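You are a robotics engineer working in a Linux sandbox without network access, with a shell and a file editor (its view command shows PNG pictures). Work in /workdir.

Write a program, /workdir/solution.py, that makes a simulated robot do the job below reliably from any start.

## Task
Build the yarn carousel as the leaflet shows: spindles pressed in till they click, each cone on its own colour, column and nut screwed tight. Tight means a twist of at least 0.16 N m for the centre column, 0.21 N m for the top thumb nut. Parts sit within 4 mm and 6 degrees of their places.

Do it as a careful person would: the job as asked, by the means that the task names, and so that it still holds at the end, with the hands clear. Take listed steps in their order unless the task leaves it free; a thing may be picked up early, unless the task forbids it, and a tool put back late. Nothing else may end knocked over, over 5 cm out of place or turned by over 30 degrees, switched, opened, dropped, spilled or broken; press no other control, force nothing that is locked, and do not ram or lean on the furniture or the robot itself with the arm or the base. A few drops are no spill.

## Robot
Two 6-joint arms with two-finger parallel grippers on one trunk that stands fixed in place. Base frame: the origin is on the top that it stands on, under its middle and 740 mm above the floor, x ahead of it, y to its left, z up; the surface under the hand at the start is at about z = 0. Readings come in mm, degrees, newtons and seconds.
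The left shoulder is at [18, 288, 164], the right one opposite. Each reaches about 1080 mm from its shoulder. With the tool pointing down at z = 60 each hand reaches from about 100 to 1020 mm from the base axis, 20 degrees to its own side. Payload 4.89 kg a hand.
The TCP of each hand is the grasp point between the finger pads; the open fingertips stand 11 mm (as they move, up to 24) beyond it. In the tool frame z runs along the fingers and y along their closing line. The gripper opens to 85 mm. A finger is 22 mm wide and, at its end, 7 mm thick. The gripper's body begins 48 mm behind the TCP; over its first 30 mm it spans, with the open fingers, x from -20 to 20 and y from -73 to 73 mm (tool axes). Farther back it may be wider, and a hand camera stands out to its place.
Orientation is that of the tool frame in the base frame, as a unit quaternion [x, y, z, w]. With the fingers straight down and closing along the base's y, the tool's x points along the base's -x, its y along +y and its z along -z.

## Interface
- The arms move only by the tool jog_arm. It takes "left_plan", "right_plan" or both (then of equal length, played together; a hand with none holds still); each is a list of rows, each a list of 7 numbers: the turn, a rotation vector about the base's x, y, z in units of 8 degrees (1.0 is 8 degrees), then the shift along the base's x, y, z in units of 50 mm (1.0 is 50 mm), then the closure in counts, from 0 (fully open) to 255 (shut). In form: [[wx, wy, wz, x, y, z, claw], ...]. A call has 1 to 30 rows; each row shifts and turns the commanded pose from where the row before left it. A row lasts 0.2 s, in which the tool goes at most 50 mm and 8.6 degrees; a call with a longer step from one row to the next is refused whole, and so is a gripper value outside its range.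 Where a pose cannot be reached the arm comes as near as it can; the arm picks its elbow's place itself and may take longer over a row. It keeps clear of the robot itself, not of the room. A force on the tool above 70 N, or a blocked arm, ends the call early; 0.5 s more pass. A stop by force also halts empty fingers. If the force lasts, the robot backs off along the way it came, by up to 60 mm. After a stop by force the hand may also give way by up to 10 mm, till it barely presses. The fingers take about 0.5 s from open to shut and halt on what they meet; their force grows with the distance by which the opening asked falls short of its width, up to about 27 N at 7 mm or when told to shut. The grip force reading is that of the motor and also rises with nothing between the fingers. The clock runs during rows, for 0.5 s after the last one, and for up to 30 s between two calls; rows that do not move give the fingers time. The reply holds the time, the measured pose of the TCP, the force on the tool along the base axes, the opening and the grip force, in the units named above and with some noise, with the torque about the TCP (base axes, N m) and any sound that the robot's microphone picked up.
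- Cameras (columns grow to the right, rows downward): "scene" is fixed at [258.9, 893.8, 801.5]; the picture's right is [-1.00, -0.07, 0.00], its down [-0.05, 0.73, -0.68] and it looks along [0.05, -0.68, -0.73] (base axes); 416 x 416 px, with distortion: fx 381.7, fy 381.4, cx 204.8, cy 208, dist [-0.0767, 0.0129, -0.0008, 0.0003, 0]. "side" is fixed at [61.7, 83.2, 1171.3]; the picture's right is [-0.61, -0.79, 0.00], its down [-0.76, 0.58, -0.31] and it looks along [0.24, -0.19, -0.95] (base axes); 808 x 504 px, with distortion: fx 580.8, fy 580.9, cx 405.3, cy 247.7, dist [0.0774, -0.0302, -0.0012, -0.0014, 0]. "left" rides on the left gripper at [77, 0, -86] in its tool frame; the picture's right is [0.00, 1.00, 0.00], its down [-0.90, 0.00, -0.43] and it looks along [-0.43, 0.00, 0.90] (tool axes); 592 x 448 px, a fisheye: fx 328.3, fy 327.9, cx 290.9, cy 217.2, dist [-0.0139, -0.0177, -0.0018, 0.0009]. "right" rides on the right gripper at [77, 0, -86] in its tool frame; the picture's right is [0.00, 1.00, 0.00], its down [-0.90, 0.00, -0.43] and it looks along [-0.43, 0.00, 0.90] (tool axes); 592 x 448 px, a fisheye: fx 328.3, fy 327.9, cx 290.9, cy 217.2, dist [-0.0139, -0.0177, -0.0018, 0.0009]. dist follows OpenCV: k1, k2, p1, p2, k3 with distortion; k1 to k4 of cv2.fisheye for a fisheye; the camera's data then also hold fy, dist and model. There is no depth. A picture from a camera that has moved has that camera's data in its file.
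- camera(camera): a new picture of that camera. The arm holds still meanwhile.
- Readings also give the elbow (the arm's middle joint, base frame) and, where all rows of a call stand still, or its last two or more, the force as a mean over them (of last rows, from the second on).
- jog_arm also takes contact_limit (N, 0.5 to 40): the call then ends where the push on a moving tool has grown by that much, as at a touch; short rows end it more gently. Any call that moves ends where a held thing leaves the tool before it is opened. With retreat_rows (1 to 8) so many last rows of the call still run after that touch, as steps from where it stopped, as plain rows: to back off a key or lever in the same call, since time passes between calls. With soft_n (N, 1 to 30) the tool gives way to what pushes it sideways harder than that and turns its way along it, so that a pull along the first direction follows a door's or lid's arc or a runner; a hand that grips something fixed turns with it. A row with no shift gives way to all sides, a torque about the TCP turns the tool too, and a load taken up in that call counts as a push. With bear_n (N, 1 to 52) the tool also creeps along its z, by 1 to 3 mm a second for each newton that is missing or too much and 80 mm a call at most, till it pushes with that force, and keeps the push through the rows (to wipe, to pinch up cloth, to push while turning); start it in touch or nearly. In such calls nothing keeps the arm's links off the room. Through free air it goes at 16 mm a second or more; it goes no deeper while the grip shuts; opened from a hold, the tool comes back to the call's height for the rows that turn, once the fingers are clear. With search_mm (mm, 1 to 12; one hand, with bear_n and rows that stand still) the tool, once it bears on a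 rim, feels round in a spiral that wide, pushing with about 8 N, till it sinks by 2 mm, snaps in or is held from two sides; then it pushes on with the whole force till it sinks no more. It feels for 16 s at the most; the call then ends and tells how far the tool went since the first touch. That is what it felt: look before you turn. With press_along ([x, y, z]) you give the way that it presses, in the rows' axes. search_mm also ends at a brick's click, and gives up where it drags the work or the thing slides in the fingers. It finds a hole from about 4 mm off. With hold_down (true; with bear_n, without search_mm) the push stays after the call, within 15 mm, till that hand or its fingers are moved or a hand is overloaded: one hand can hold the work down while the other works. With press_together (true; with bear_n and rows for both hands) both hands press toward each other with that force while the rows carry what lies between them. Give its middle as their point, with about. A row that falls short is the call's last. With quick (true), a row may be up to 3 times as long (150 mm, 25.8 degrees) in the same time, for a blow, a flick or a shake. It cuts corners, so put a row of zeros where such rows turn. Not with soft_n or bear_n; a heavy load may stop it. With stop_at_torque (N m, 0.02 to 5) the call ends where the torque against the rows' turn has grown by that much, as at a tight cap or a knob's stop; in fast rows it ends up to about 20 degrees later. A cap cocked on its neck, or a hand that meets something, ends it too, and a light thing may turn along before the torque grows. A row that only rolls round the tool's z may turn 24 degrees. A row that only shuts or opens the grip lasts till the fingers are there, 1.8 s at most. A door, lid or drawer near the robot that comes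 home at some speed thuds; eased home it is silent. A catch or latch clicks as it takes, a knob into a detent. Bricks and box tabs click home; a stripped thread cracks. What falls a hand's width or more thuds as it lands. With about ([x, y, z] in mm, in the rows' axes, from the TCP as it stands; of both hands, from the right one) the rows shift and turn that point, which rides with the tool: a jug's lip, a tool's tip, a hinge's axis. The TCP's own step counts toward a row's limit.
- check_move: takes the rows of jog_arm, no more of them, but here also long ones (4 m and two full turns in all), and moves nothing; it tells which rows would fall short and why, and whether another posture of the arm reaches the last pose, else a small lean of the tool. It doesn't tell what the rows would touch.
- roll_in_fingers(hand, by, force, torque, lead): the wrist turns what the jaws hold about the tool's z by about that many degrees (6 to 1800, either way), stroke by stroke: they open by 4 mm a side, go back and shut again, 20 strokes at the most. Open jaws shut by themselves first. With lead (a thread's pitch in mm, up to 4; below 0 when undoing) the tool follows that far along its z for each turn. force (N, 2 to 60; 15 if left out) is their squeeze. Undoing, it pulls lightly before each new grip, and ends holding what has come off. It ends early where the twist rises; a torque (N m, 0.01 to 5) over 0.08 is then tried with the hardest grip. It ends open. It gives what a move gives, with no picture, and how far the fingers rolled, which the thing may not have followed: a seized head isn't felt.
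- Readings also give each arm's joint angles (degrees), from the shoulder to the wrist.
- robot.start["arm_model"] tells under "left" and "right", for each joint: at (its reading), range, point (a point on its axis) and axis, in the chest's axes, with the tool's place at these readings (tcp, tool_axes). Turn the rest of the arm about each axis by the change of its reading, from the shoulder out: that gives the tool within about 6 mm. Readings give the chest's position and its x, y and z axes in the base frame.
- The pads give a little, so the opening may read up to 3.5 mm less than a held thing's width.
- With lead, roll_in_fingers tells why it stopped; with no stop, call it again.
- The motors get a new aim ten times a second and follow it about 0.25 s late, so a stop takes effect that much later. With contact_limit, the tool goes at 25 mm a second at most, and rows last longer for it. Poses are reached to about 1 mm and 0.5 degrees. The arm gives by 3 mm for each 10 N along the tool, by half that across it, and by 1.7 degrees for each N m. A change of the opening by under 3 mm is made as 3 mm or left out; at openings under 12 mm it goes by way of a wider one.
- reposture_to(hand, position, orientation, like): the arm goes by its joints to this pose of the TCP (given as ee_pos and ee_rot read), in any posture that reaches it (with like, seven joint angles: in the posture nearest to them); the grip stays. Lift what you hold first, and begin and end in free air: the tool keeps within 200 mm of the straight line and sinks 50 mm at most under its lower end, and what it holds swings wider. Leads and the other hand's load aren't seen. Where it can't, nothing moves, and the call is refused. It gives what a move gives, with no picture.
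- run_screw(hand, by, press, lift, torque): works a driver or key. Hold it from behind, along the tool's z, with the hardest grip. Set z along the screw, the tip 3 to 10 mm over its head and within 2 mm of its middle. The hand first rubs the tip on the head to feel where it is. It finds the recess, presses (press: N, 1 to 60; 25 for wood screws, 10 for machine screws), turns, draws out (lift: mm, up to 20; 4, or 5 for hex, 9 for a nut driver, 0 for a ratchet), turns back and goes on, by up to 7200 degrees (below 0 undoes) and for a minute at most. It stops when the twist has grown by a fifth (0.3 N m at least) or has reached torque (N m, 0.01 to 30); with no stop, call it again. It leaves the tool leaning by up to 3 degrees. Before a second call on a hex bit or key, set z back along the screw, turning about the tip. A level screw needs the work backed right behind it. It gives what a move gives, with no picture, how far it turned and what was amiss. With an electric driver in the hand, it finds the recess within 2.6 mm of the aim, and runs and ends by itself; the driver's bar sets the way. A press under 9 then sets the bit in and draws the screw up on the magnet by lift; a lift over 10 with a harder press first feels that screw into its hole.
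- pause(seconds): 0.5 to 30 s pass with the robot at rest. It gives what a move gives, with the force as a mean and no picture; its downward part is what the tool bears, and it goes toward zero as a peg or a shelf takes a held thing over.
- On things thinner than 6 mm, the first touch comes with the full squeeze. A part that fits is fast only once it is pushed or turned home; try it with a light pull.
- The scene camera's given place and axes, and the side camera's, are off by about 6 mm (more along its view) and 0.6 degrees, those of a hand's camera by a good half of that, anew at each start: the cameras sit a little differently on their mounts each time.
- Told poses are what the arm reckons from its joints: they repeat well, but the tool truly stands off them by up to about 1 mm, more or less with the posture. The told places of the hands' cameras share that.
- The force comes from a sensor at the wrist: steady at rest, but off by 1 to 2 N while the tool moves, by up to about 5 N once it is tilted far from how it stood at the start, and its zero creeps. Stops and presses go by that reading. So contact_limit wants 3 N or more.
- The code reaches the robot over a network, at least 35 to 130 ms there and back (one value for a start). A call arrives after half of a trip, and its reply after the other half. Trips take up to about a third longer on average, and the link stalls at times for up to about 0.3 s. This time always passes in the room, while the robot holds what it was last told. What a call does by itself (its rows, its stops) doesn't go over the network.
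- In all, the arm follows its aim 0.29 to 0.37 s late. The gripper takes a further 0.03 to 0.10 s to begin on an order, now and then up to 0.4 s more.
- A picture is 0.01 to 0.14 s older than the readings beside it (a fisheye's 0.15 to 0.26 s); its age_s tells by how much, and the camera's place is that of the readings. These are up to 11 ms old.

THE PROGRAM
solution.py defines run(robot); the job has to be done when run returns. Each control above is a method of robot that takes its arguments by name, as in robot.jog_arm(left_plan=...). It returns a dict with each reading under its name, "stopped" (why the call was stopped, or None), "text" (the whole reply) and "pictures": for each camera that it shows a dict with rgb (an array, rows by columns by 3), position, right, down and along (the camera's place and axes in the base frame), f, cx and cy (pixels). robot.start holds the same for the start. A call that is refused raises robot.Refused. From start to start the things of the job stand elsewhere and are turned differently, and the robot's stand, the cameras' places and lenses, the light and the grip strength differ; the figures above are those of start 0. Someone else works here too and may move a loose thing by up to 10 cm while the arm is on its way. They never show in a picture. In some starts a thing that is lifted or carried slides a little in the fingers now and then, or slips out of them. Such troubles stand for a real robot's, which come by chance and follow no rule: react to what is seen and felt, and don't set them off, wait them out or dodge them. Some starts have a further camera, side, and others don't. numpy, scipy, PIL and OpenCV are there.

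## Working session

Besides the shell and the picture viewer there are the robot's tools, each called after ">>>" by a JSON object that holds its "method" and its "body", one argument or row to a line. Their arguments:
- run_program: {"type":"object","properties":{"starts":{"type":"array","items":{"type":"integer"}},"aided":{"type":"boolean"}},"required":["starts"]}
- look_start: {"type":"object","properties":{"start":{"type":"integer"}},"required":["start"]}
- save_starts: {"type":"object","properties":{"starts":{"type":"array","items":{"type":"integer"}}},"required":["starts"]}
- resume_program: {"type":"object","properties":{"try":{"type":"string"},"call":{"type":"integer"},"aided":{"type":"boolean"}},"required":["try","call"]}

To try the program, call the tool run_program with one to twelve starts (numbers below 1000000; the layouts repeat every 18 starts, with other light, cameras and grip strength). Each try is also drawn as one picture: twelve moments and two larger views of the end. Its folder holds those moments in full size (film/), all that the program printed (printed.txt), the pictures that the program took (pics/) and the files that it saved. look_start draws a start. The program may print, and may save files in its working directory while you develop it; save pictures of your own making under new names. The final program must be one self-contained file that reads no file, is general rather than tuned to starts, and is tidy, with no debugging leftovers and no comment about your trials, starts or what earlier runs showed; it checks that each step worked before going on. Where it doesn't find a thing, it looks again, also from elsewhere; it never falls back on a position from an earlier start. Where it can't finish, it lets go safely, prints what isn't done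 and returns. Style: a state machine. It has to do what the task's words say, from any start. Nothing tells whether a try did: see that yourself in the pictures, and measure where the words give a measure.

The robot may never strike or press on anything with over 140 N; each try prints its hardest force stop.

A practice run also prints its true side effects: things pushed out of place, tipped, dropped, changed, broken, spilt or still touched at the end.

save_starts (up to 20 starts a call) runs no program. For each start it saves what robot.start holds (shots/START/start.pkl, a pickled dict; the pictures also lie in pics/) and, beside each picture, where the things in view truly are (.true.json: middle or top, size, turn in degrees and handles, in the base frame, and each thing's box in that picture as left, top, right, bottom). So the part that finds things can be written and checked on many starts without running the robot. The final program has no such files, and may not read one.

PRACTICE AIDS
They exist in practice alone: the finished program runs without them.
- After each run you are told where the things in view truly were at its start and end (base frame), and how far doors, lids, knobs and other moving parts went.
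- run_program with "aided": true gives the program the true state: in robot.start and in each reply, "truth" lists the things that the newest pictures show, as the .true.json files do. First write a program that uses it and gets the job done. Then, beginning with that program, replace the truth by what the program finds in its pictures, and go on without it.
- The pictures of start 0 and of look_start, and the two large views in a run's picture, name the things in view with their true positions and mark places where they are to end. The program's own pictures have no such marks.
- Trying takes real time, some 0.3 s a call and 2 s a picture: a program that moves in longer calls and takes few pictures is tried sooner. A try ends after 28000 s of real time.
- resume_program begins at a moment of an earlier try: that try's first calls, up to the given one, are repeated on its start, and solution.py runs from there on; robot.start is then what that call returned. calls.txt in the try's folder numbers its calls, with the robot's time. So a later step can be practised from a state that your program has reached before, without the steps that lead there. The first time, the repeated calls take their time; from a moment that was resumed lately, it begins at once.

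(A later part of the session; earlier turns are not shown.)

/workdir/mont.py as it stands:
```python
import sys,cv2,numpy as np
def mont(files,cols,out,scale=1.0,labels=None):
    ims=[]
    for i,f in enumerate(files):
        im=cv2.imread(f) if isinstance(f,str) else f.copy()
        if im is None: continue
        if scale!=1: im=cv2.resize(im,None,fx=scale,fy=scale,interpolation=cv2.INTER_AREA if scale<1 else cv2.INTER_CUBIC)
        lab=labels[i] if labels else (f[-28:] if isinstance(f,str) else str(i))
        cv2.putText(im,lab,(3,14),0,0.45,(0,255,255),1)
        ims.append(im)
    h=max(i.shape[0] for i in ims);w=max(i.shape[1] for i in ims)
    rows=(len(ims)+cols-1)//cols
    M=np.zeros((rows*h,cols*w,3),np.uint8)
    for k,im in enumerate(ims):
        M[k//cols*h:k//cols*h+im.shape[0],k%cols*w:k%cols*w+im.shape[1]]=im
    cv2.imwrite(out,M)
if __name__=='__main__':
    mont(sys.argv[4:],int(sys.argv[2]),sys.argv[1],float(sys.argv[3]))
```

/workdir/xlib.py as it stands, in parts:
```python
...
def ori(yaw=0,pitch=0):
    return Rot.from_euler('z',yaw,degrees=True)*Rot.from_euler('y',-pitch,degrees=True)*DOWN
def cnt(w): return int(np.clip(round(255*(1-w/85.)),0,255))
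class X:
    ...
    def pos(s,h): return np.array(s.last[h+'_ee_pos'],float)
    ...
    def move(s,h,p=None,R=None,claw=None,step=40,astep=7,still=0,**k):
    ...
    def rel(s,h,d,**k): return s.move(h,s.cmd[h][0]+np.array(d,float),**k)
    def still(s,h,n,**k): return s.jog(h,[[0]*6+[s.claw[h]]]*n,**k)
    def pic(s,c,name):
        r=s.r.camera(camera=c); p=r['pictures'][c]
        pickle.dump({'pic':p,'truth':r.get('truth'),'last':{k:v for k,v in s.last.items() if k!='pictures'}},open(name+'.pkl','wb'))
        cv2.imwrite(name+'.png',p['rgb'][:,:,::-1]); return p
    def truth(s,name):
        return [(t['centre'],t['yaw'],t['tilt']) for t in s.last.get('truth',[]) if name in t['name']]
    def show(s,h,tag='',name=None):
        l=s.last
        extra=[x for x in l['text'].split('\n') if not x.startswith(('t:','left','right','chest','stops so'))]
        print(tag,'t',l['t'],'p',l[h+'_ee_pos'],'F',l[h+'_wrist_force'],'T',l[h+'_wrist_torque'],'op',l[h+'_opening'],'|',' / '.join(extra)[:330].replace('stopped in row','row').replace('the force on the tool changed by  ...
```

>>> {"method": "run_program", "body": {
  "starts": [0],
  "aided": true
}}

```text
start 0: the program ran to its end; ended at 148 s after 69 calls; force stops 0; side effects: none; picture: runs/006_start0/film.png
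truly, at the start (base frame, mm): iron foot middle [372.0, 73.0, 34.0], turned -5.0 degrees; thrust ring middle [326.0, 562.0, 4.0], turned -24.0 degrees; turntable middle [250.0, 345.0, 17.0], turned -84.0 degrees; yarn cone middle [218.0, 33.0, 32.0], turned -105.0 degrees; yarn cone middle [137.0, -294.0, 32.0], turned 117.0 degrees; yarn cone middle [634.0, -176.0, 32.0], turned -30.0 degrees; yarn cone middle [254.0, -335.0, 32.0], turned 9.0 degrees; yarn cone middle [109.0, 68.0, 32.0], turned -72.0 degrees; yarn cone middle [133.0, -111.0, 32.0], turned -108.0 degrees; yarn guide middle [549.0, 450.0, 8.0], turned 4.0 degrees; felt needle pad middle [336.0, -129.0, 8.0], turned -169.0 degrees; centre column middle [463.0, 314.0, 64.0], turned -33.0 degrees; cone spindle middle [420.0, -115.0, 56.0], turned 8.0 degrees; cone spindle middle [426.0, -156.0, 56.0], turned 8.0 degrees; cone spindle middle [432.0, -198.0, 56.0], turned 8.0 degrees; cone spindle middle [438.0, -239.0, 56.0], turned 8.0 degrees
truly, at the end (base frame, mm): iron foot middle [372.0, 73.0, 34.0], turned -5.0 degrees; thrust ring middle [371.0, 72.0, 16.0], turned -25.0 degrees; turntable middle [250.0, 345.0, 17.0], turned -84.0 degrees; yarn cone middle [218.0, 33.0, 32.0], turned -105.0 degrees; yarn cone middle [137.0, -294.0, 32.0], turned 117.0 degrees; yarn cone middle [634.0, -176.0, 32.0], turned -30.0 degrees; yarn cone middle [254.0, -335.0, 32.0], turned 9.0 degrees; yarn cone middle [109.0, 68.0, 32.0], turned -72.0 degrees; yarn cone middle [133.0, -111.0, 32.0], turned -108.0 degrees; yarn guide middle [549.0, 450.0, 8.0], turned 4.0 degrees; felt needle pad middle [336.0, -129.0, 8.0], turned -169.0 degrees; centre column middle [463.0, 314.0, 64.0], turned -33.0 degrees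; cone spindle middle [519.0, -5.0, 6.0], turned 175.0 degrees; cone spindle middle [316.0, 97.0, 56.0], turned 19.0 degrees; cone spindle middle [432.0, -198.0, 56.0], turned 8.0 degrees; cone spindle middle [438.0, -239.0, 56.0], turned 8.0 degrees
 ([426.0, -156.0, 56.0], 8.0, 0), ([432.0, -198.0, 56.0], 8.0, 0), ([438.0, -239.0, 56.0], 8.0, 0)]
bear30 t 94.7 p [429.8, 48.4, 62.8] F [-0.4, -0.4, 15.1] T [0.02, -0.06, 0.01] op 11.6 |  
[([429.0, 48.0, 55.0], 21.0, 1), ([426.0, -156.0, 56.0], 8.0, 0), ([432.0, -198.0, 56.0], 8.0, 0), ([438.0, -239.0, 56.0], 8.0, 0)]
bear36 t 97.0 p [430.0, 49.0, 50.3] F [-3.1, -3.6, 36.0] T [-0.1, 0.11, 0.0] op 11.6 |  
[([429.0, 49.0, 55.0], 20.0, 0), ([426.0, -156.0, 56.0], 8.0, 0), ([432.0, -198.0, 56.0], 8.0, 0), ([438.0, -239.0, 56.0], 8.0, 0)]
up t 100.3 p [428.9, 47.9, 114.7] F [-0.6, 0.1, -0.5] T [-0.02, -0.09, -0.02] op 25.5 |  [([250.0, 345.0, 17.0], -84.0, 0)]
grip t 106.3 p [425.4, -157.0, 95.0] F [-0.8, -0.3, 0.3] T [0.04, -0.12, 0.01] op 11.9 |  
pull t 107.8 p [425.2, -156.9, 114.9] F [-0.7, -0.3, -0.7] T [0.05, -0.11, -0.01] op 11.9 |  
above t 113.5 p [314.7, 97.7, 123.8] F [-0.1, -0.2, -0.2] T [0.03, -0.03, 0.02] op 11.9 |  
search10 t 132.7 p [314.9, 96.6, 92.5] F [-0.8, 3.8, 6.1] T [0.36, -0.03, 0.01] op 11.9 | the right tool went since the first touch: [0.0, -1.1, -2.4] [([250.0, 345.0, 17.0], -84.0, 0)]
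[([519.0, -5.0, 6.0], 175.0, 90), ([315.0, 97.0, 55.0], 23.0, 2), ([432.0, -198.0, 56.0], 8.0, 0), ([438.0, -239.0, 56.0], 8.0, 0)]
bear15 t 134.9 p [315.3, 96.5, 92.4] F [-0.7, 1.7, 13.5] T [0.21, 0.01, 0.01] op 11.9 |  
[([519.0, -5.0, 6.0], 175.0, 90), ([316.0, 97.0, 55.0], 23.0, 1), ([432.0, -198.0, 56.0], 8.0, 0), ([438.0, -239.0, 56.0], 8.0, 0)]
bear20 t 137.2 p [315.8, 97.1, 91.9] F [-0.3, -0.5, 19.7] T [0.07, 0.03, 0.0] op 11.9 |  
[([519.0, -5.0, 6.0], 175.0, 90), ([316.0, 97.0, 55.0], 23.0, 1), ([432.0, -198.0, 56.0], 8.0, 0), ([438.0, -239.0, 56.0], 8.0, 0)]
bear25 t 139.6 p [316.0, 96.6, 85.7] F [-0.8, 0.7, 21.9] T [0.18, -0.02, 0.01] op 11.9 |  
[([519.0, -5.0, 6.0], 175.0, 90), ([316.0, 97.0, 55.0], 22.0, 1), ([432.0, -198.0, 56.0], 8.0, 0), ([438.0, -239.0, 56.0], 8.0, 0)]
bear30 t 141.8 p [315.9, 97.2, 72.6] F [0.2, -0.6, 23.4] T [-0.01, -0.09, 0.03] op 11.6 |  
[([519.0, -5.0, 6.0], 175.0, 90), ([316.0, 97.0, 55.0], 20.0, 1), ([432.0, -198.0, 56.0], 8.0, 0), ([438.0, -239.0, 56.0], 8.0, 0)]
bear36 t 144.2 p [316.2, 97.0, 50.3] F [-3.5, -4.0, 33.1] T [-0.17, 0.07, 0.02] op 11.6 |  
[([519.0, -5.0, 6.0], 175.0, 90), ([316.0, 97.0, 55.0], 19.0, 1), ([432.0, -198.0, 56.0], 8.0, 0), ([438.0, -239.0, 56.0], 8.0, 0)]
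up t 147.5 p [314.2, 95.3, 115.6] F [-0.7, -0.2, -1.0] T [0.04, -0.11, 0.0] op 25.5 |  [([250.0, 345.0, 17.0], -84.0, 0)]
```

```bash
cd /workdir; R=$(ls -d runs/* | tail -1); cat $R/printed.txt | cut -c1-400;  python3 mont.py v/a.png 3 1 $R/tt_held.png $R/tt_on.png $R/sp_pre0.png $R/sp_held0.png $R/sp_above0.png $R/sp_in1.png
```

```text
ring t 23.7 p [371.5, 72.1, 34.0] F [-0.4, -0.4, 0.9] T [0.07, -0.07, 0.02] op 53.7 | the left tool went since the first touch: [-0.8, 0.4, -40.1] / row 10 (left hand): it sank and bears again, or is held from two sides; the commanded pose is now the measured one [([371.0, 72.0, 16.0], -25.0, 0)]
at tt t 31.2 p [249.7, 345.0, 69.4] F [0.2, -0.6, 0.1] T [0.1, 0.05, 0.02] op 64.3 |  
grip t 32.3 p [249.7, 345.0, 69.3] F [0.0, -0.9, 0.2] T [0.15, 0.02, 0.01] op 18.4 |  [([250.0, 345.0, 17.0], -84.0, 0)]
lift t 33.8 p [250.2, 344.9, 218.8] F [-0.1, -0.1, -0.7] T [0.02, 0.01, -0.01] op 18.7 |  [([250.0, 345.0, 17.0], -84.0, 0)]
above t 39.1 p [373.1, 71.4, 98.3] F [-0.2, -0.7, 0.2] T [0.1, -0.03, 0.02] op 18.4 |  [([250.0, 345.0, 17.0], -84.0, 0)]
tt t 46.5 p [371.8, 72.0, 75.5] F [0.3, -0.5, 0.2] T [0.01, 0.01, 0.0] op 19.7 | the left tool went since the first touch: [-1.1, 0.7, -0.8] / row 10 (left hand): it sank and bears again, or is held from two sides; the commanded pose is now the measured one [([250.0, 345.0, 17.0], -84.0, 0)]
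open t 47.8 p [371.8, 72.0, 75.5] F [-0.4, -0.4, -0.3] T [0.05, -0.03, 0.0] op 52.4 |  [([250.0, 345.0, 17.0], -84.0, 0)]
grip t 59.4 p [420.5, -114.5, 95.2] F [-0.4, 0.0, 0.6] T [0.0, -0.04, 0.0] op 11.9 |  
pull t 60.9 p [420.3, -114.5, 114.9] F [-0.4, 0.1, -0.7] T [-0.01, -0.06, -0.02] op 11.9 |  
above t 66.3 p [429.0, 47.9, 123.5] F [0.0, -0.1, -0.3] T [0.0, 0.0, 0.01] op 11.9 |  
search10 t 85.5 p [429.5, 48.2, 92.6] F [-0.7, -1.2, 9.2] T [-0.1, 0.03, 0.0] op 11.9 | the right tool went since the first touch: [0.2, 0.3, -2.3] [([250.0, 345.0, 17.0], -84.0, 0)]
[([429.0, 48.0, 55.0], 27.0, 1), ([426.0, -156.0, 56.0], 8.0, 0), ([432.0, -198.0, 56.0], 8.0, 0), ([438.0, -239.0, 56.0], 8.0, 0)]
bear15 t 87.8 p [429.9, 48.6, 92.6] F [-0.6, -1.8, 15.1] T [-0.1, 0.01, -0.02] op 11.9 |  
[([430.0, 48.0, 55.0], 28.0, 1), ([426.0, -156.0, 56.0], 8.0, 0), ([432.0, -198.0, 56.0], 8.0, 0), ([438.0, -239.0, 56.0], 8.0, 0)]
bear20 t 90.1 p [430.6, 48.7, 90.4] F [0.0, -1.1, 18.6] T [-0.04, -0.1, 0.0] op 11.9 |  
[([430.0, 48.0, 55.0], 28.0, 2), ([426.0, -156.0, 56.0], 8.0, 0), ([432.0, -198.0, 56.0], 8.0, 0), ([438.0, -239.0, 56.0], 8.0, 0)]
bear25 t 92.4 p [430.4, 48.4, 81.0] F [-0.1, -0.6, 19.4] T [-0.03, -0.01, 0.02] op 11.9 |  
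[([430.0, 48.0, 55.0], 25.0, 2), ([426.0, -156.0, 56.0], 8.0, 0), ([432.0, -198.0, 56.0], 8.0, 0), ([438.0, -239.0, 56.0], 8.0, 0)]
bear30 t 94.7 p [429.8, 48.4, 62.8] F [-0.4, -0.4, 15.1] T [0.02, -0.06, 0.01] op 11.6 |  
[([429.0, 48.0, 55.0], 21.0, 1), ([426.0, -156.0, 56.0], 8.0, 0), ([432.0, -198.0, 56.0], 8.0, 0), ([438.0, -239.0, 56.0], 8.0, 0)]
bear36 t 97.0 p [430.0, 49.0, 50.3] F [-3.1, -3.6, 36.0] T [-0.1, 0.11, 0.0] op 11.6 |  
[([429.0, 49.0, 55.0], 20.0, 0), ([426.0, -156.0, 56.0], 8.0, 0), ([432.0, -198.0, 56.0], 8.0, 0), ([438.0, -239.0, 56.0], 8.0, 0)]
up t 100.3 p [428.9, 47.9, 114.7] F [-0.6, 0.1, -0.5] T [-0.02, -0.09, -0.02] op 25.5 |  [([250.0, 345.0, 17.0], -84.0, 0)]
grip t 106.3 p [425.4, -157.0, 95.0] F [-0.8, -0.3, 0.3] T [0.04, -0.12, 0.01] op 11.9 |  
pull t 107.8 p [425.2, -156.9, 114.9] F [-0.7, -0.3, -0.7] T [0.05, -0.11, -0.01] op 11.9 |  
above t 113.5 p [314.7, 97.7, 123.8] F [-0.1, -0.2, -0.2] T [0.03, -0.03, 0.02] op 11.9 |  
search10 t 132.7 p [314.9, 96.6, 92.5] F [-0.8, 3.8, 6.1] T [0.36, -0.03, 0.01] op 11.9 | the right tool went since the first touch: [0.0, -1.1, -2.4] [([250.0, 345.0, 17.0], -84.0, 0)]
[([519.0, -5.0, 6.0], 175.0, 90), ([315.0, 97.0, 55.0], 23.0, 2), ([432.0, -198.0, 56.0], 8.0, 0), ([438.0, -239.0, 56.0], 8.0, 0)]
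bear15 t 134.9 p [315.3, 96.5, 92.4] F [-0.7, 1.7, 13.5] T [0.21, 0.01, 0.01] op 11.9 |  
[([519.0, -5.0, 6.0], 175.0, 90), ([316.0, 97.0, 55.0], 23.0, 1), ([432.0, -198.0, 56.0], 8.0, 0), ([438.0, -239.0, 56.0], 8.0, 0)]
bear20 t 137.2 p [315.8, 97.1, 91.9] F [-0.3, -0.5, 19.7] T [0.07, 0.03, 0.0] op 11.9 |  
[([519.0, -5.0, 6.0], 175.0, 90), ([316.0, 97.0, 55.0], 23.0, 1), ([432.0, -198.0, 56.0], 8.0, 0), ([438.0, -239.0, 56.0], 8.0, 0)]
bear25 t 139.6 p [316.0, 96.6, 85.7] F [-0.8, 0.7, 21.9] T [0.18, -0.02, 0.01] op 11.9 |  
[([519.0, -5.0, 6.0], 175.0, 90), ([316.0, 97.0, 55.0], 22.0, 1), ([432.0, -198.0, 56.0], 8.0, 0), ([438.0, -239.0, 56.0], 8.0, 0)]
bear30 t 141.8 p [315.9, 97.2, 72.6] F [0.2, -0.6, 23.4] T [-0.01, -0.09, 0.03] op 11.6 |  
[([519.0, -5.0, 6.0], 175.0, 90), ([316.0, 97.0, 55.0], 20.0, 1), ([432.0, -198.0, 56.0], 8.0, 0), ([438.0, -239.0, 56.0], 8.0, 0)]
bear36 t 144.2 p [316.2, 97.0, 50.3] F [-3.5, -4.0, 33.1] T [-0.17, 0.07, 0.02] op 11.6 |  
[([519.0, -5.0, 6.0], 175.0, 90), ([316.0, 97.0, 55.0], 19.0, 1), ([432.0, -198.0, 56.0], 8.0, 0), ([438.0, -239.0, 56.0], 8.0, 0)]
up t 147.5 p [314.2, 95.3, 115.6] F [-0.7, -0.2, -1.0] T [0.04, -0.11, 0.0] op 25.5 |  [([250.0, 345.0, 17.0], -84.0, 0)]
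```

View /workdir/v/a.png

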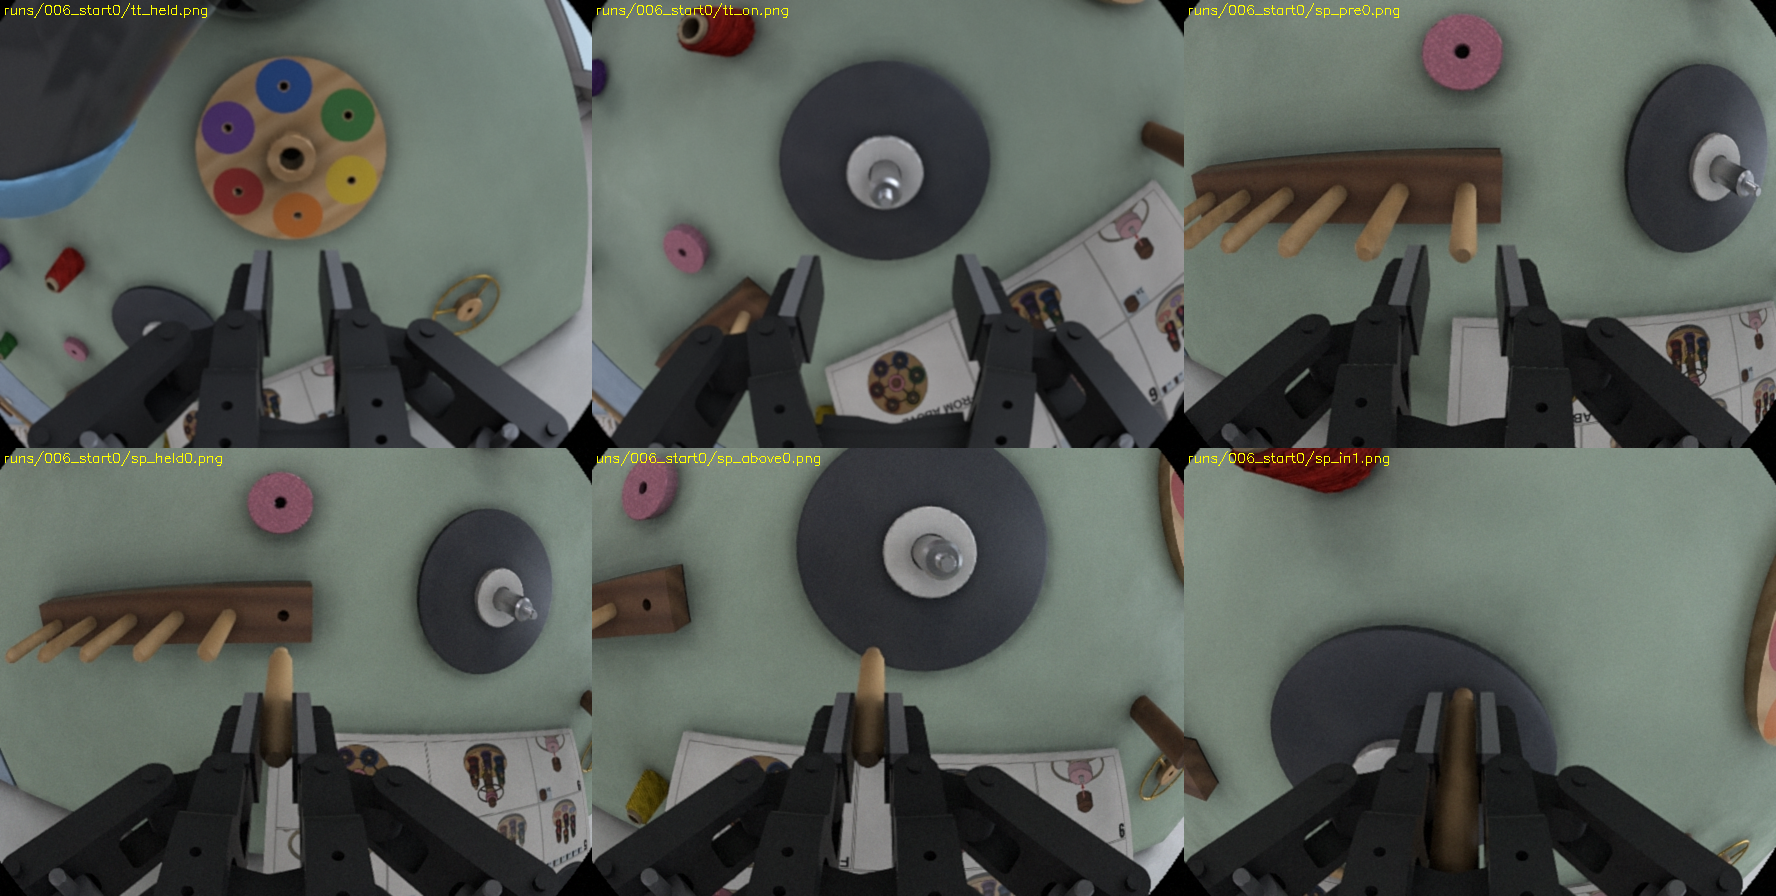

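```bash
cd /workdir; cat xlib.py > solution.py; cat >> solution.py <<'E'
def rows_to(x,h,p,R,claw=0):
    d=np.array(p,float)-x.cmd[h][0]; w=(R*x.cmd[h][1].inv()).as_rotvec(degrees=True)
    return [list(map(float,list(w/8)+list(d/50)+[claw]))]
def run(robot):
    x=X(robot); h='left'
    x.move(h,[450,94,330],ori(0,0)); x.move(h,[372,72,214])
    r=x.move(h,[250,345,220],ori(-30)); print(r['text'])
    r=robot.check_move(left_plan=rows_to(x,h,[250,345,41],ori(-30))); print(r['text'],r.keys())
    r=x.move(h,[250,345,60]); print(r['text'])
    r=x.move(h,[250,345,41],step=10); print(r['text'])
    x.move(h,[250,345,220])
    for p,yaw in (([250,345,41],-90),([250,345,41],90),([250,345,41],170),([200,420,30],0),([200,420,30],90),([140,315,30],0),([60,-560,50],0),([0,0,50],0)):
        r=robot.check_move(left_plan=rows_to(x,h,[p[0],p[1],220],ori(yaw))+[[0,0,0,0,0,(p[2]-220)/50,0]]); print(p,yaw,r['text'])
E
```

```text
(no output)
```

>>> {"method": "run_program", "body": {
  "starts": [0],
  "aided": true
}}

```text
start 0: the program ran to its end; ended at 10 s after 15 calls; force stops 0; side effects: none; picture: runs/007_start0/film.png
truly, at the start (base frame, mm): iron foot middle [372.0, 73.0, 34.0], turned -5.0 degrees; thrust ring middle [326.0, 562.0, 4.0], turned -24.0 degrees; turntable middle [250.0, 345.0, 17.0], turned -84.0 degrees; yarn cone middle [218.0, 33.0, 32.0], turned -105.0 degrees; yarn cone middle [137.0, -294.0, 32.0], turned 117.0 degrees; yarn cone middle [634.0, -176.0, 32.0], turned -30.0 degrees; yarn cone middle [254.0, -335.0, 32.0], turned 9.0 degrees; yarn cone middle [109.0, 68.0, 32.0], turned -72.0 degrees; yarn cone middle [133.0, -111.0, 32.0], turned -108.0 degrees; yarn guide middle [549.0, 450.0, 8.0], turned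 4.0 degrees; felt needle pad middle [336.0, -129.0, 8.0], turned -169.0 degrees; centre column middle [463.0, 314.0, 64.0], turned -33.0 degrees; cone spindle middle [420.0, -115.0, 56.0], turned 8.0 degrees; cone spindle middle [426.0, -156.0, 56.0], turned 8.0 degrees; cone spindle middle [432.0, -198.0, 56.0], turned 8.0 degrees; cone spindle middle [438.0, -239.0, 56.0], turned 8.0 degrees
truly, at the end (base frame, mm): iron foot middle [372.0, 73.0, 34.0], turned -5.0 degrees; thrust ring middle [326.0, 562.0, 4.0], turned -24.0 degrees; turntable middle [250.0, 345.0, 17.0], turned -84.0 degrees; yarn cone middle [218.0, 33.0, 32.0], turned -105.0 degrees; yarn cone middle [137.0, -294.0, 32.0], turned 117.0 degrees; yarn cone middle [634.0, -176.0, 32.0], turned -30.0 degrees; yarn cone middle [254.0, -335.0, 32.0], turned 9.0 degrees; yarn cone middle [109.0, 68.0, 32.0], turned -72.0 degrees; yarn cone middle [133.0, -111.0, 32.0], turned -108.0 degrees; yarn guide middle [549.0, 450.0, 8.0], turned 4.0 degrees; felt needle pad middle [336.0, -129.0, 8.0], turned -169.0 degrees; centre column middle [463.0, 314.0, 64.0], turned -33.0 degrees; cone spindle middle [420.0, -115.0, 56.0], turned 8.0 degrees; cone spindle middle [426.0, -156.0, 56.0], turned 8.0 degrees; cone spindle middle [432.0, -198.0, 56.0], turned 8.0 degrees; cone spindle middle [438.0, -239.0, 56.0], turned 8.0 degrees
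_force: 0.1
left_joint angles: [-19.3, -46.9, 0.0, 158.4, 111.6, 89.9, -49.4]
left_elbow: [-231.0, 310.8, 453.9]
left hand out of reach, approached as far as the arm can: row 1 (row 1: the arm would meet the robot's body; short by 9.0 mm and 0.0 degrees)
right_ee_pos: [487.2, -405.2, 296.0]
right_ee_rot: [-0.001, 1.0, -0.001, 0.0]
right_wrist_force: [0.0, 0.1, 0.1]
right_wrist_torque: [-0.01, -0.01, 0.0]
right_opening: 85.3
right_gripper_force: 0.1
right_joint angles: [-16.2, -11.3, 0.0, 107.6, 96.3, 90.1, -16.3]
right_elbow: [-17.7, -390.0, 581.2]
left joints allow a turn about the tool's z of: [10.0, -10.0]
chest position: [0.0, 0.1, 163.9]
chest axes: [[1.0, 0.0, 0.0], [0.0, 1.0, 0.0], [0.0, 0.0, 1.0]]
[250, 345, 41] -90 left hand would fall short: row 2 (row 2: the arm would meet the robot's body; short by 119.0 mm and 0.0 degrees; no clear posture reaches the last pose from here; it does with the tool turned by [0.0, 15.0, 0.0] degrees about the base axes)
[250, 345, 41] 90 left hand would fall short: row 2 (row 2: the arm would meet the robot's body; short by 120.0 mm and 0.0 degrees; no clear posture reaches the last pose from here; it does with the tool turned by [-11.0, 11.0, 0.0] degrees about the base axes)
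[250, 345, 41] 170 left hand would fall short: row 1, 2 (row 1: joint 6 at its end (1 is at the shoulder); short by 1.0 mm and 33.0 degrees; no clear posture reaches the last pose from here; it does with the tool turned by [9.0, -12.0, 0.0] degrees about the base axes)
[200, 420, 30] 0 left hand would fall short: row 1, 2 (row 1: the arm would meet the robot's body; short by 59.0 mm and 20.0 degrees; no clear posture reaches the last pose from here; it does with the tool turned by [0.0, 30.0, 0.0] degrees about the base axes)
[200, 420, 30] 90 left hand would fall short: row 1, 2 (row 1: the arm would meet the robot's body; short by 24.0 mm and 32.0 degrees; no clear posture reaches the last pose from here)
[140, 315, 30] 0 left hand would fall short: row 1, 2 (row 1: the arm would meet the robot's body; short by 75.0 mm and 20.0 degrees; no clear posture reaches the last pose from here)
[60, -560, 50] 0 left hand would fall short: row 1, 2 (row 1: the arm would meet the other arm; short by 421.0 mm and 14.0 degrees; no clear posture reaches the last pose from here)
[0, 0, 50] 0 left hand would fall short: row 1, 2 (row 1: the arm would meet the robot's body; short by 35.0 mm and 3.0 degrees; no clear posture reaches the last pose from here)
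```

```bash
cd /workdir; R=$(ls -d runs/* | tail -1); grep -v "^right\|^chest\|wrist_\|opening\|gripper_f" $R/printed.txt | head -30
```

```text
t: 5.5
left_ee_pos: [250.5, 344.8, 220.7]
left_ee_rot: [0.26, 0.966, -0.002, 0.002]
left_joint angles: [-19.8, -52.4, 0.0, 136.7, 84.4, 89.7, -49.8]
left_elbow: [-254.0, 300.1, 423.1]
left joints allow a turn about the tool's z of: [120.0, -220.0]
left hand would fall short: row 1 (row 1: the arm would meet the robot's body; short by 27.0 mm and 0.0 degrees; no clear posture reaches the last pose from here; it does with the tool turned by [-13.0, 8.0, 0.0] degrees about the base axes) dict_keys(['stopped', 'text', 'left hand would fall short', 'truth', 'pictures'])
t: 7.1
left_ee_pos: [250.3, 344.1, 68.7]
left_ee_rot: [0.26, 0.966, -0.001, 0.0]
left_joint angles: [-19.3, -46.7, 0.0, 158.4, 111.6, 89.9, -49.4]
left_elbow: [-230.2, 311.1, 454.8]
left hand out of reach, approached as far as the arm can: row 4 (row 4: the arm would meet the robot's body; short by 8.0 mm and 0.0 degrees)
left joints allow a turn about the tool's z of: [10.0, -10.0]
t: 8.0
left_ee_pos: [250.4, 344.2, 68.7]
left_ee_rot: [0.26, 0.966, 0.0, 0.001]
left_joint angles: [-19.3, -46.9, 0.0, 158.4, 111.6, 89.9, -49.4]
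left_elbow: [-231.0, 310.8, 453.9]
left hand out of reach, approached as far as the arm can: row 1 (row 1: the arm would meet the robot's body; short by 9.0 mm and 0.0 degrees)
left joints allow a turn about the tool's z of: [10.0, -10.0]
[250, 345, 41] -90 left hand would fall short: row 2 (row 2: the arm would meet the robot's body; short by 119.0 mm and 0.0 degrees; no clear posture reaches the last pose from here; it does with the tool turned by [0.0, 15.0, 0.0] degrees about the base axes)
[250, 345, 41] 90 left hand would fall short: row 2 (row 2: the arm would meet the robot's body; short by 120.0 mm and 0.0 degrees; no clear posture reaches the last pose from here; it does with the tool turned by [-11.0, 11.0, 0.0] degrees about the base axes)
[250, 345, 41] 170 left hand would fall short: row 1, 2 (row 1: joint 6 at its end (1 is at the shoulder); short by 1.0 mm and 33.0 degrees; no clear posture reaches the last pose from here; it does with the tool turned by [9.0, -12.0, 0.0] degrees about the base axes)
[200, 420, 30] 0 left hand would fall short: row 1, 2 (row 1: the arm would meet the robot's body; short by 59.0 mm and 20.0 degrees; no clear posture reaches the last pose from here; it does with the tool turned by [0.0, 30.0, 0.0] degrees about the base axes)
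[200, 420, 30] 90 left hand would fall short: row 1, 2 (row 1: the arm would meet the robot's body; short by 24.0 mm and 32.0 degrees; no clear posture reaches the last pose from here)
[140, 315, 30] 0 left hand would fall short: row 1, 2 (row 1: the arm would meet the robot's body; short by 75.0 mm and 20.0 degrees; no clear posture reaches the last pose from here)
[60, -560, 50] 0 left hand would fall short: row 1, 2 (row 1: the arm would meet the other arm; short by 421.0 mm and 14.0 degrees; no clear posture reaches the last pose from here)
[0, 0, 50] 0 left hand would fall short: row 1, 2 (row 1: the arm would meet the robot's body; short by 35.0 mm and 3.0 degrees; no clear posture reaches the last pose from here)
```

```bash
cd /workdir; sed -i "s/if not x.startswith(('t:','left','right','chest','stops so'))/if not x.startswith(('t:','left_','right_','chest','stops so','left joints','right joints'))/" xlib.py
cat xlib.py > solution.py; cat >> solution.py <<'E'
def run(robot):
    x=X(robot); h='left'
    x.move(h,[450,94,330],ori(0,0))
    x.move(h,[326,562,200],ori(0,0),claw=30)
    x.move(h,[326,562,40]); x.move(h,[326,562,21.3],step=10)
    x.move(h,claw=150)
    x.move(h,[326,562,220]); x.move(h,[372,72.5,220]); x.move(h,[372,72.5,90]); x.move(h,[372,72.5,78],step=5)
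    r=x.still(h,10,bear_n=6,search_mm=4); x.show(h,'ring','ring')
    x.move(h,claw=cnt(64)); x.rel(h,[0,0,180])
    R=ori(-21.5,-20); off=-R.apply([0,0,14.]); off[2]=0
    c=np.array([250,345,0])+off
    x.move(h,c+[0,0,220],R); x.move(h,c+[0,0,60]); x.move(h,c+[0,0,43],step=10); x.show(h,'at tt')
    x.move(h,claw=255); x.show(h,'grip','turnt'); x.move(h,c+[0,0,220]); x.show(h,'lift','turnt'); x.pic(h,'tt_held')
    c=np.array([372,72.5,0])+off
    x.move(h,c+[0,0,220]); x.move(h,c+[0,0,115]); x.move(h,c+[0,0,101],step=5); x.show(h,'above','turnt')
    r=x.still(h,10,bear_n=6,search_mm=4,press_along=[0,0,-1]); x.show(h,'tt','turnt')
    x.move(h,claw=cnt(52)); x.show(h,'open','turnt'); x.rel(h,[0,0,80]); x.pic(h,'tt_on'); x.rel(h,[0,0,100]); x.move(h,[400,500,300],ori(0))
    (c,yaw,_),=x.truth('turnt') or [([372,73,37],-84,0)]
    if c[2]<35 or c[2]>39: return
    h='right'
    for k,(sx,sy) in enumerate([(420.2,-115),(426,-156.4)]):
        x.move(h,[sx,sy,220],ori(8+90-90),claw=cnt(26)); x.move(h,[sx,sy,130]); x.move(h,[sx,sy,95],step=10)
        x.move(h,claw=255); x.move(h,[sx,sy,115],step=5); x.move(h,[sx,sy,180])
        (c,yaw,_),=x.truth('turnt')
        a=np.radians(yaw+180*k+60); p=np.array([372+62*np.cos(a),72.5+62*np.sin(a)])
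        x.move(h,[*p,180]); x.move(h,[*p,135]); x.move(h,[*p,124],step=5); x.show(h,'above'); x.pic(h,'sp_above%d'%k)
        r=x.still(h,10,bear_n=10,search_mm=4); x.show(h,'search10','turnt'); print(x.truth('spindle')[k])
        for f in (13,16,19):
            r=x.still(h,8,bear_n=f); x.show(h,'bear%d'%f); print(x.truth('spindle')[k])
            if 'click' in r['text']: break
        x.pic(h,'sp_in%d'%k)
        x.move(h,claw=cnt(26)); p=x.pos(h); x.move(h,[p[0],p[1],150]); x.move(h,claw=255); x.move(h,[p[0],p[1],142],step=5); x.show(h,'up','turnt')
        for f in (8,15,20,25,30,35):
            r=x.still(h,8,bear_n=f); x.show(h,'top%d'%f,'turnt'); print(x.truth('spindle')[k])
            if 'click' in r['text']: break
        x.rel(h,[0,0,60])
E
```

```text
(no output)
```

>>> {"method": "run_program", "body": {
  "starts": [0],
  "aided": true
}}

```text
start 0: the program ran to its end; ended at 67 s after 27 calls; force stops 0; side effects: none; picture: runs/008_start0/film.png
truly, at the start (base frame, mm): iron foot middle [372.0, 73.0, 34.0], turned -5.0 degrees; thrust ring middle [326.0, 562.0, 4.0], turned -24.0 degrees; turntable middle [250.0, 345.0, 17.0], turned -84.0 degrees; yarn cone middle [218.0, 33.0, 32.0], turned -105.0 degrees; yarn cone middle [137.0, -294.0, 32.0], turned 117.0 degrees; yarn cone middle [634.0, -176.0, 32.0], turned -30.0 degrees; yarn cone middle [254.0, -335.0, 32.0], turned 9.0 degrees; yarn cone middle [109.0, 68.0, 32.0], turned -72.0 degrees; yarn cone middle [133.0, -111.0, 32.0], turned -108.0 degrees; yarn guide middle [549.0, 450.0, 8.0], turned 4.0 degrees; felt needle pad middle [336.0, -129.0, 8.0], turned -169.0 degrees; centre column middle [463.0, 314.0, 64.0], turned -33.0 degrees; cone spindle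 middle [420.0, -115.0, 56.0], turned 8.0 degrees; cone spindle middle [426.0, -156.0, 56.0], turned 8.0 degrees; cone spindle middle [432.0, -198.0, 56.0], turned 8.0 degrees; cone spindle middle [438.0, -239.0, 56.0], turned 8.0 degrees
truly, at the end (base frame, mm): iron foot middle [371.0, 72.0, 34.0], turned -5.0 degrees; thrust ring middle [371.0, 72.0, 16.0], turned -24.0 degrees; turntable middle [301.0, 274.0, 17.0], turned -81.0 degrees; yarn cone middle [218.0, 33.0, 32.0], turned -105.0 degrees; yarn cone middle [137.0, -294.0, 32.0], turned 117.0 degrees; yarn cone middle [634.0, -176.0, 32.0], turned -30.0 degrees; yarn cone middle [254.0, -335.0, 32.0], turned 9.0 degrees; yarn cone middle [109.0, 68.0, 32.0], turned -72.0 degrees; yarn cone middle [133.0, -111.0, 32.0], turned -108.0 degrees; yarn guide middle [549.0, 450.0, 8.0], turned 4.0 degrees; felt needle pad middle [336.0, -129.0, 8.0], turned -169.0 degrees; centre column middle [463.0, 314.0, 64.0], turned -33.0 degrees; cone spindle middle [420.0, -115.0, 56.0], turned 8.0 degrees; cone spindle middle [426.0, -156.0, 56.0], turned 8.0 degrees; cone spindle middle [432.0, -198.0, 56.0], turned 8.0 degrees; cone spindle middle [438.0, -239.0, 56.0], turned 8.0 degrees
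ring t 25.8 p [371.5, 71.8, 34.0] F [-0.3, 0.4, 1.0] T [0.04, 0.01, -0.01] op 53.7 | the left tool went since the first touch: [-0.6, -0.2, 0.0] / row 10 (left hand): it sank and bears again, or is held from two sides; the commanded pose is now the measured one [([371.0, 72.0, 16.0], -24.0, 0)]
at tt t 33.4 p [254.6, 342.5, 43.4] F [0.6, -0.8, 1.0] T [0.11, 0.02, -0.03] op 64.3 |  
grip t 34.7 p [254.6, 342.5, 43.3] F [0.5, -0.6, 1.2] T [0.07, 0.0, -0.02] op 0.0 |  [([301.0, 274.0, 17.0], -81.0, 0)]
lift t 36.4 p [255.1, 342.9, 220.2] F [0.1, -0.7, 0.8] T [0.09, -0.02, -0.06] op 0.0 |  [([301.0, 274.0, 17.0], -81.0, 0)]
above t 41.4 p [376.3, 70.0, 101.2] F [-0.3, -0.6, 0.7] T [0.07, -0.09, -0.03] op 0.0 |  [([301.0, 274.0, 17.0], -81.0, 0)]
tt t 59.7 p [376.6, 69.3, 92.1] F [1.7, 0.1, 6.3] T [0.15, 0.0, -0.05] op 0.0 | the left tool went since the first touch: [0.0, -0.5, -0.1] [([301.0, 274.0, 17.0], -81.0, 0)]
open t 61.4 p [376.6, 69.3, 92.1] F [0.6, -0.6, 0.1] T [0.07, 0.07, -0.03] op 52.4 |  [([301.0, 274.0, 17.0], -81.0, 0)]
```

```bash
cd /workdir; R=runs/008_start0; ls $R/film; cat $R/calls.txt | tr '\n' ';'; python3 -c "
import cv2
im=cv2.imread('$R/film.png');print(im.shape)"
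```

```text
00_0s.png
01_5s.png
02_10s.png
03_10s.png
04_17s.png
05_26s.png
06_31s.png
07_36s.png
08_60s.png
09_60s.png
10_67s.png
11_67s.png
1 1.7 s jog_arm;2 5.0 s jog_arm;3 6.5 s jog_arm;4 7.6 s jog_arm;5 8.7 s jog_arm;6 10.4 s jog_arm;7 13.7 s jog_arm;8 15.2 s jog_arm;9 16.5 s jog_arm;10 25.8 s jog_arm;11 26.8 s jog_arm;12 28.5 s jog_arm;13 30.8 s jog_arm;14 32.3 s jog_arm;15 33.4 s jog_arm;16 34.7 s jog_arm;17 36.4 s jog_arm;18 36.5 s camera;19 38.8 s jog_arm;20 40.1 s jog_arm;21 41.4 s jog_arm;22 59.7 s jog_arm;23 61.4 s jog_arm;24 62.5 s jog_arm;25 62.6 s camera;26 63.9 s jog_arm;27 66.8 s jog_arm;(1000, 1280, 3)
```

View /workdir/runs/008_start0/film.png

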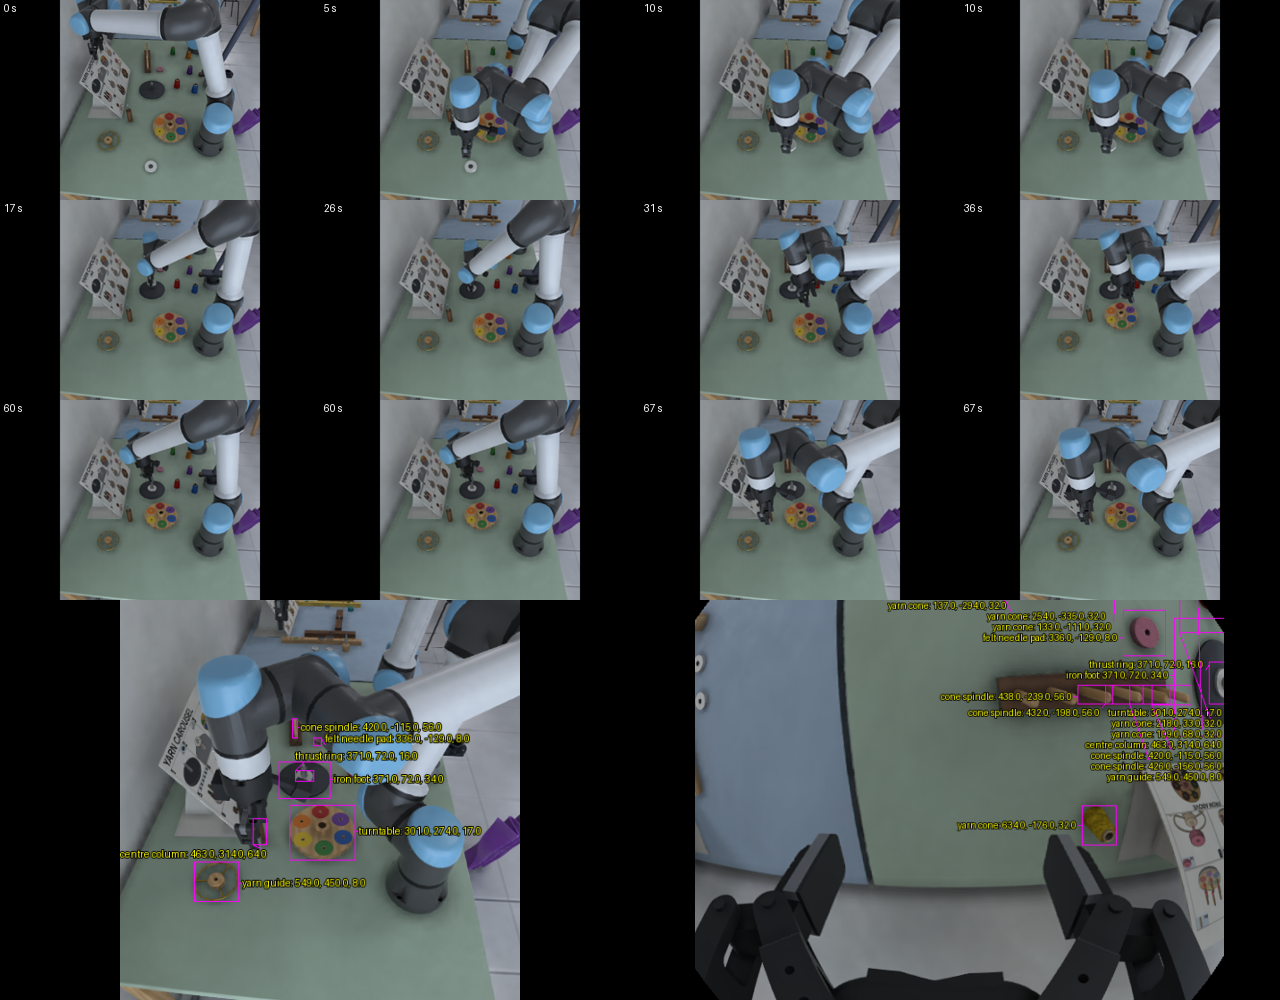

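```bash
cd /workdir; cat xlib.py > solution.py; cat >> solution.py <<'E'
def run(robot):
    x=X(robot,{'left':cnt(64),'right':0}); h='left'
    x.show(h,'resume','turnt')
    R=ori(-21.5,-20); off=-R.apply([0,0,14.]); off[2]=0
    x.move(h,[255,343,220],R)
    for z in (200,180,160,140,120,100,80,70,60):
        (c,yaw,_),=x.truth('turnt'); c=np.array([c[0],c[1],0])+off
        x.move(h,c+[0,0,z]); print(z,x.last['t'],x.truth('turnt'))
    x.move(h,c+[0,0,43],step=10); x.show(h,'at tt','turnt')
    x.move(h,claw=255); x.show(h,'grip','turnt')
    if x.last['left_opening']<30: return
    x.move(h,c+[0,0,220]); x.show(h,'lift','turnt'); x.pic(h,'tt_held')
    c=np.array([371.5,72,0])+off
    x.move(h,c+[0,0,220]); x.move(h,c+[0,0,115]); x.move(h,c+[0,0,101],step=5); x.show(h,'above','turnt')
    r=x.still(h,10,bear_n=6,search_mm=4,press_along=[0,0,-1]); x.show(h,'tt','turnt')
    x.move(h,claw=cnt(52)); x.show(h,'open','turnt'); x.rel(h,[0,0,80]); x.pic(h,'tt_on'); x.rel(h,[0,0,100]); x.move(h,[400,500,300],ori(0))
    (c,yaw,_),=x.truth('turnt') or [([372,73,37],-84,0)]
    if c[2]<35 or c[2]>39: return
    h='right'
    for k,(sx,sy) in enumerate([(420.2,-115),(426,-156.4)]):
        x.move(h,[sx,sy,220],ori(8+90-90),claw=cnt(26)); x.move(h,[sx,sy,130]); x.move(h,[sx,sy,95],step=10)
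        x.move(h,claw=255); x.move(h,[sx,sy,115],step=5); x.move(h,[sx,sy,180]); x.pic(h,'sp_held%d'%k)
        (c,yaw,_),=x.truth('turnt')
        a=np.radians(yaw+180*k+60); p=np.array([371.5+62*np.cos(a),72+62*np.sin(a)])
        x.move(h,[*p,180]); x.move(h,[*p,135]); x.move(h,[*p,124],step=5); x.show(h,'above'); x.pic(h,'sp_above%d'%k)
        r=x.still(h,10,bear_n=10,search_mm=4); x.show(h,'search10','turnt'); print(x.truth('spindle')[k])
        for f in (13,16,19):
            r=x.still(h,8,bear_n=f); x.show(h,'bear%d'%f); print(x.truth('spindle')[k])
            if 'click' in r['text']: break
        x.pic(h,'sp_in%d'%k)
        x.move(h,claw=cnt(26)); p=x.pos(h); x.move(h,[p[0],p[1],150]); x.move(h,claw=255); x.move(h,[p[0],p[1],142],step=5); x.show(h,'up','turnt')
        for f in (8,15,20,25,30,35):
            r=x.still(h,8,bear_n=f); x.show(h,'top%d'%f,'turnt'); print(x.truth('spindle')[k])
            if 'click' in r['text']: break
        x.rel(h,[0,0,60])
E
```

```text
(no output)
```

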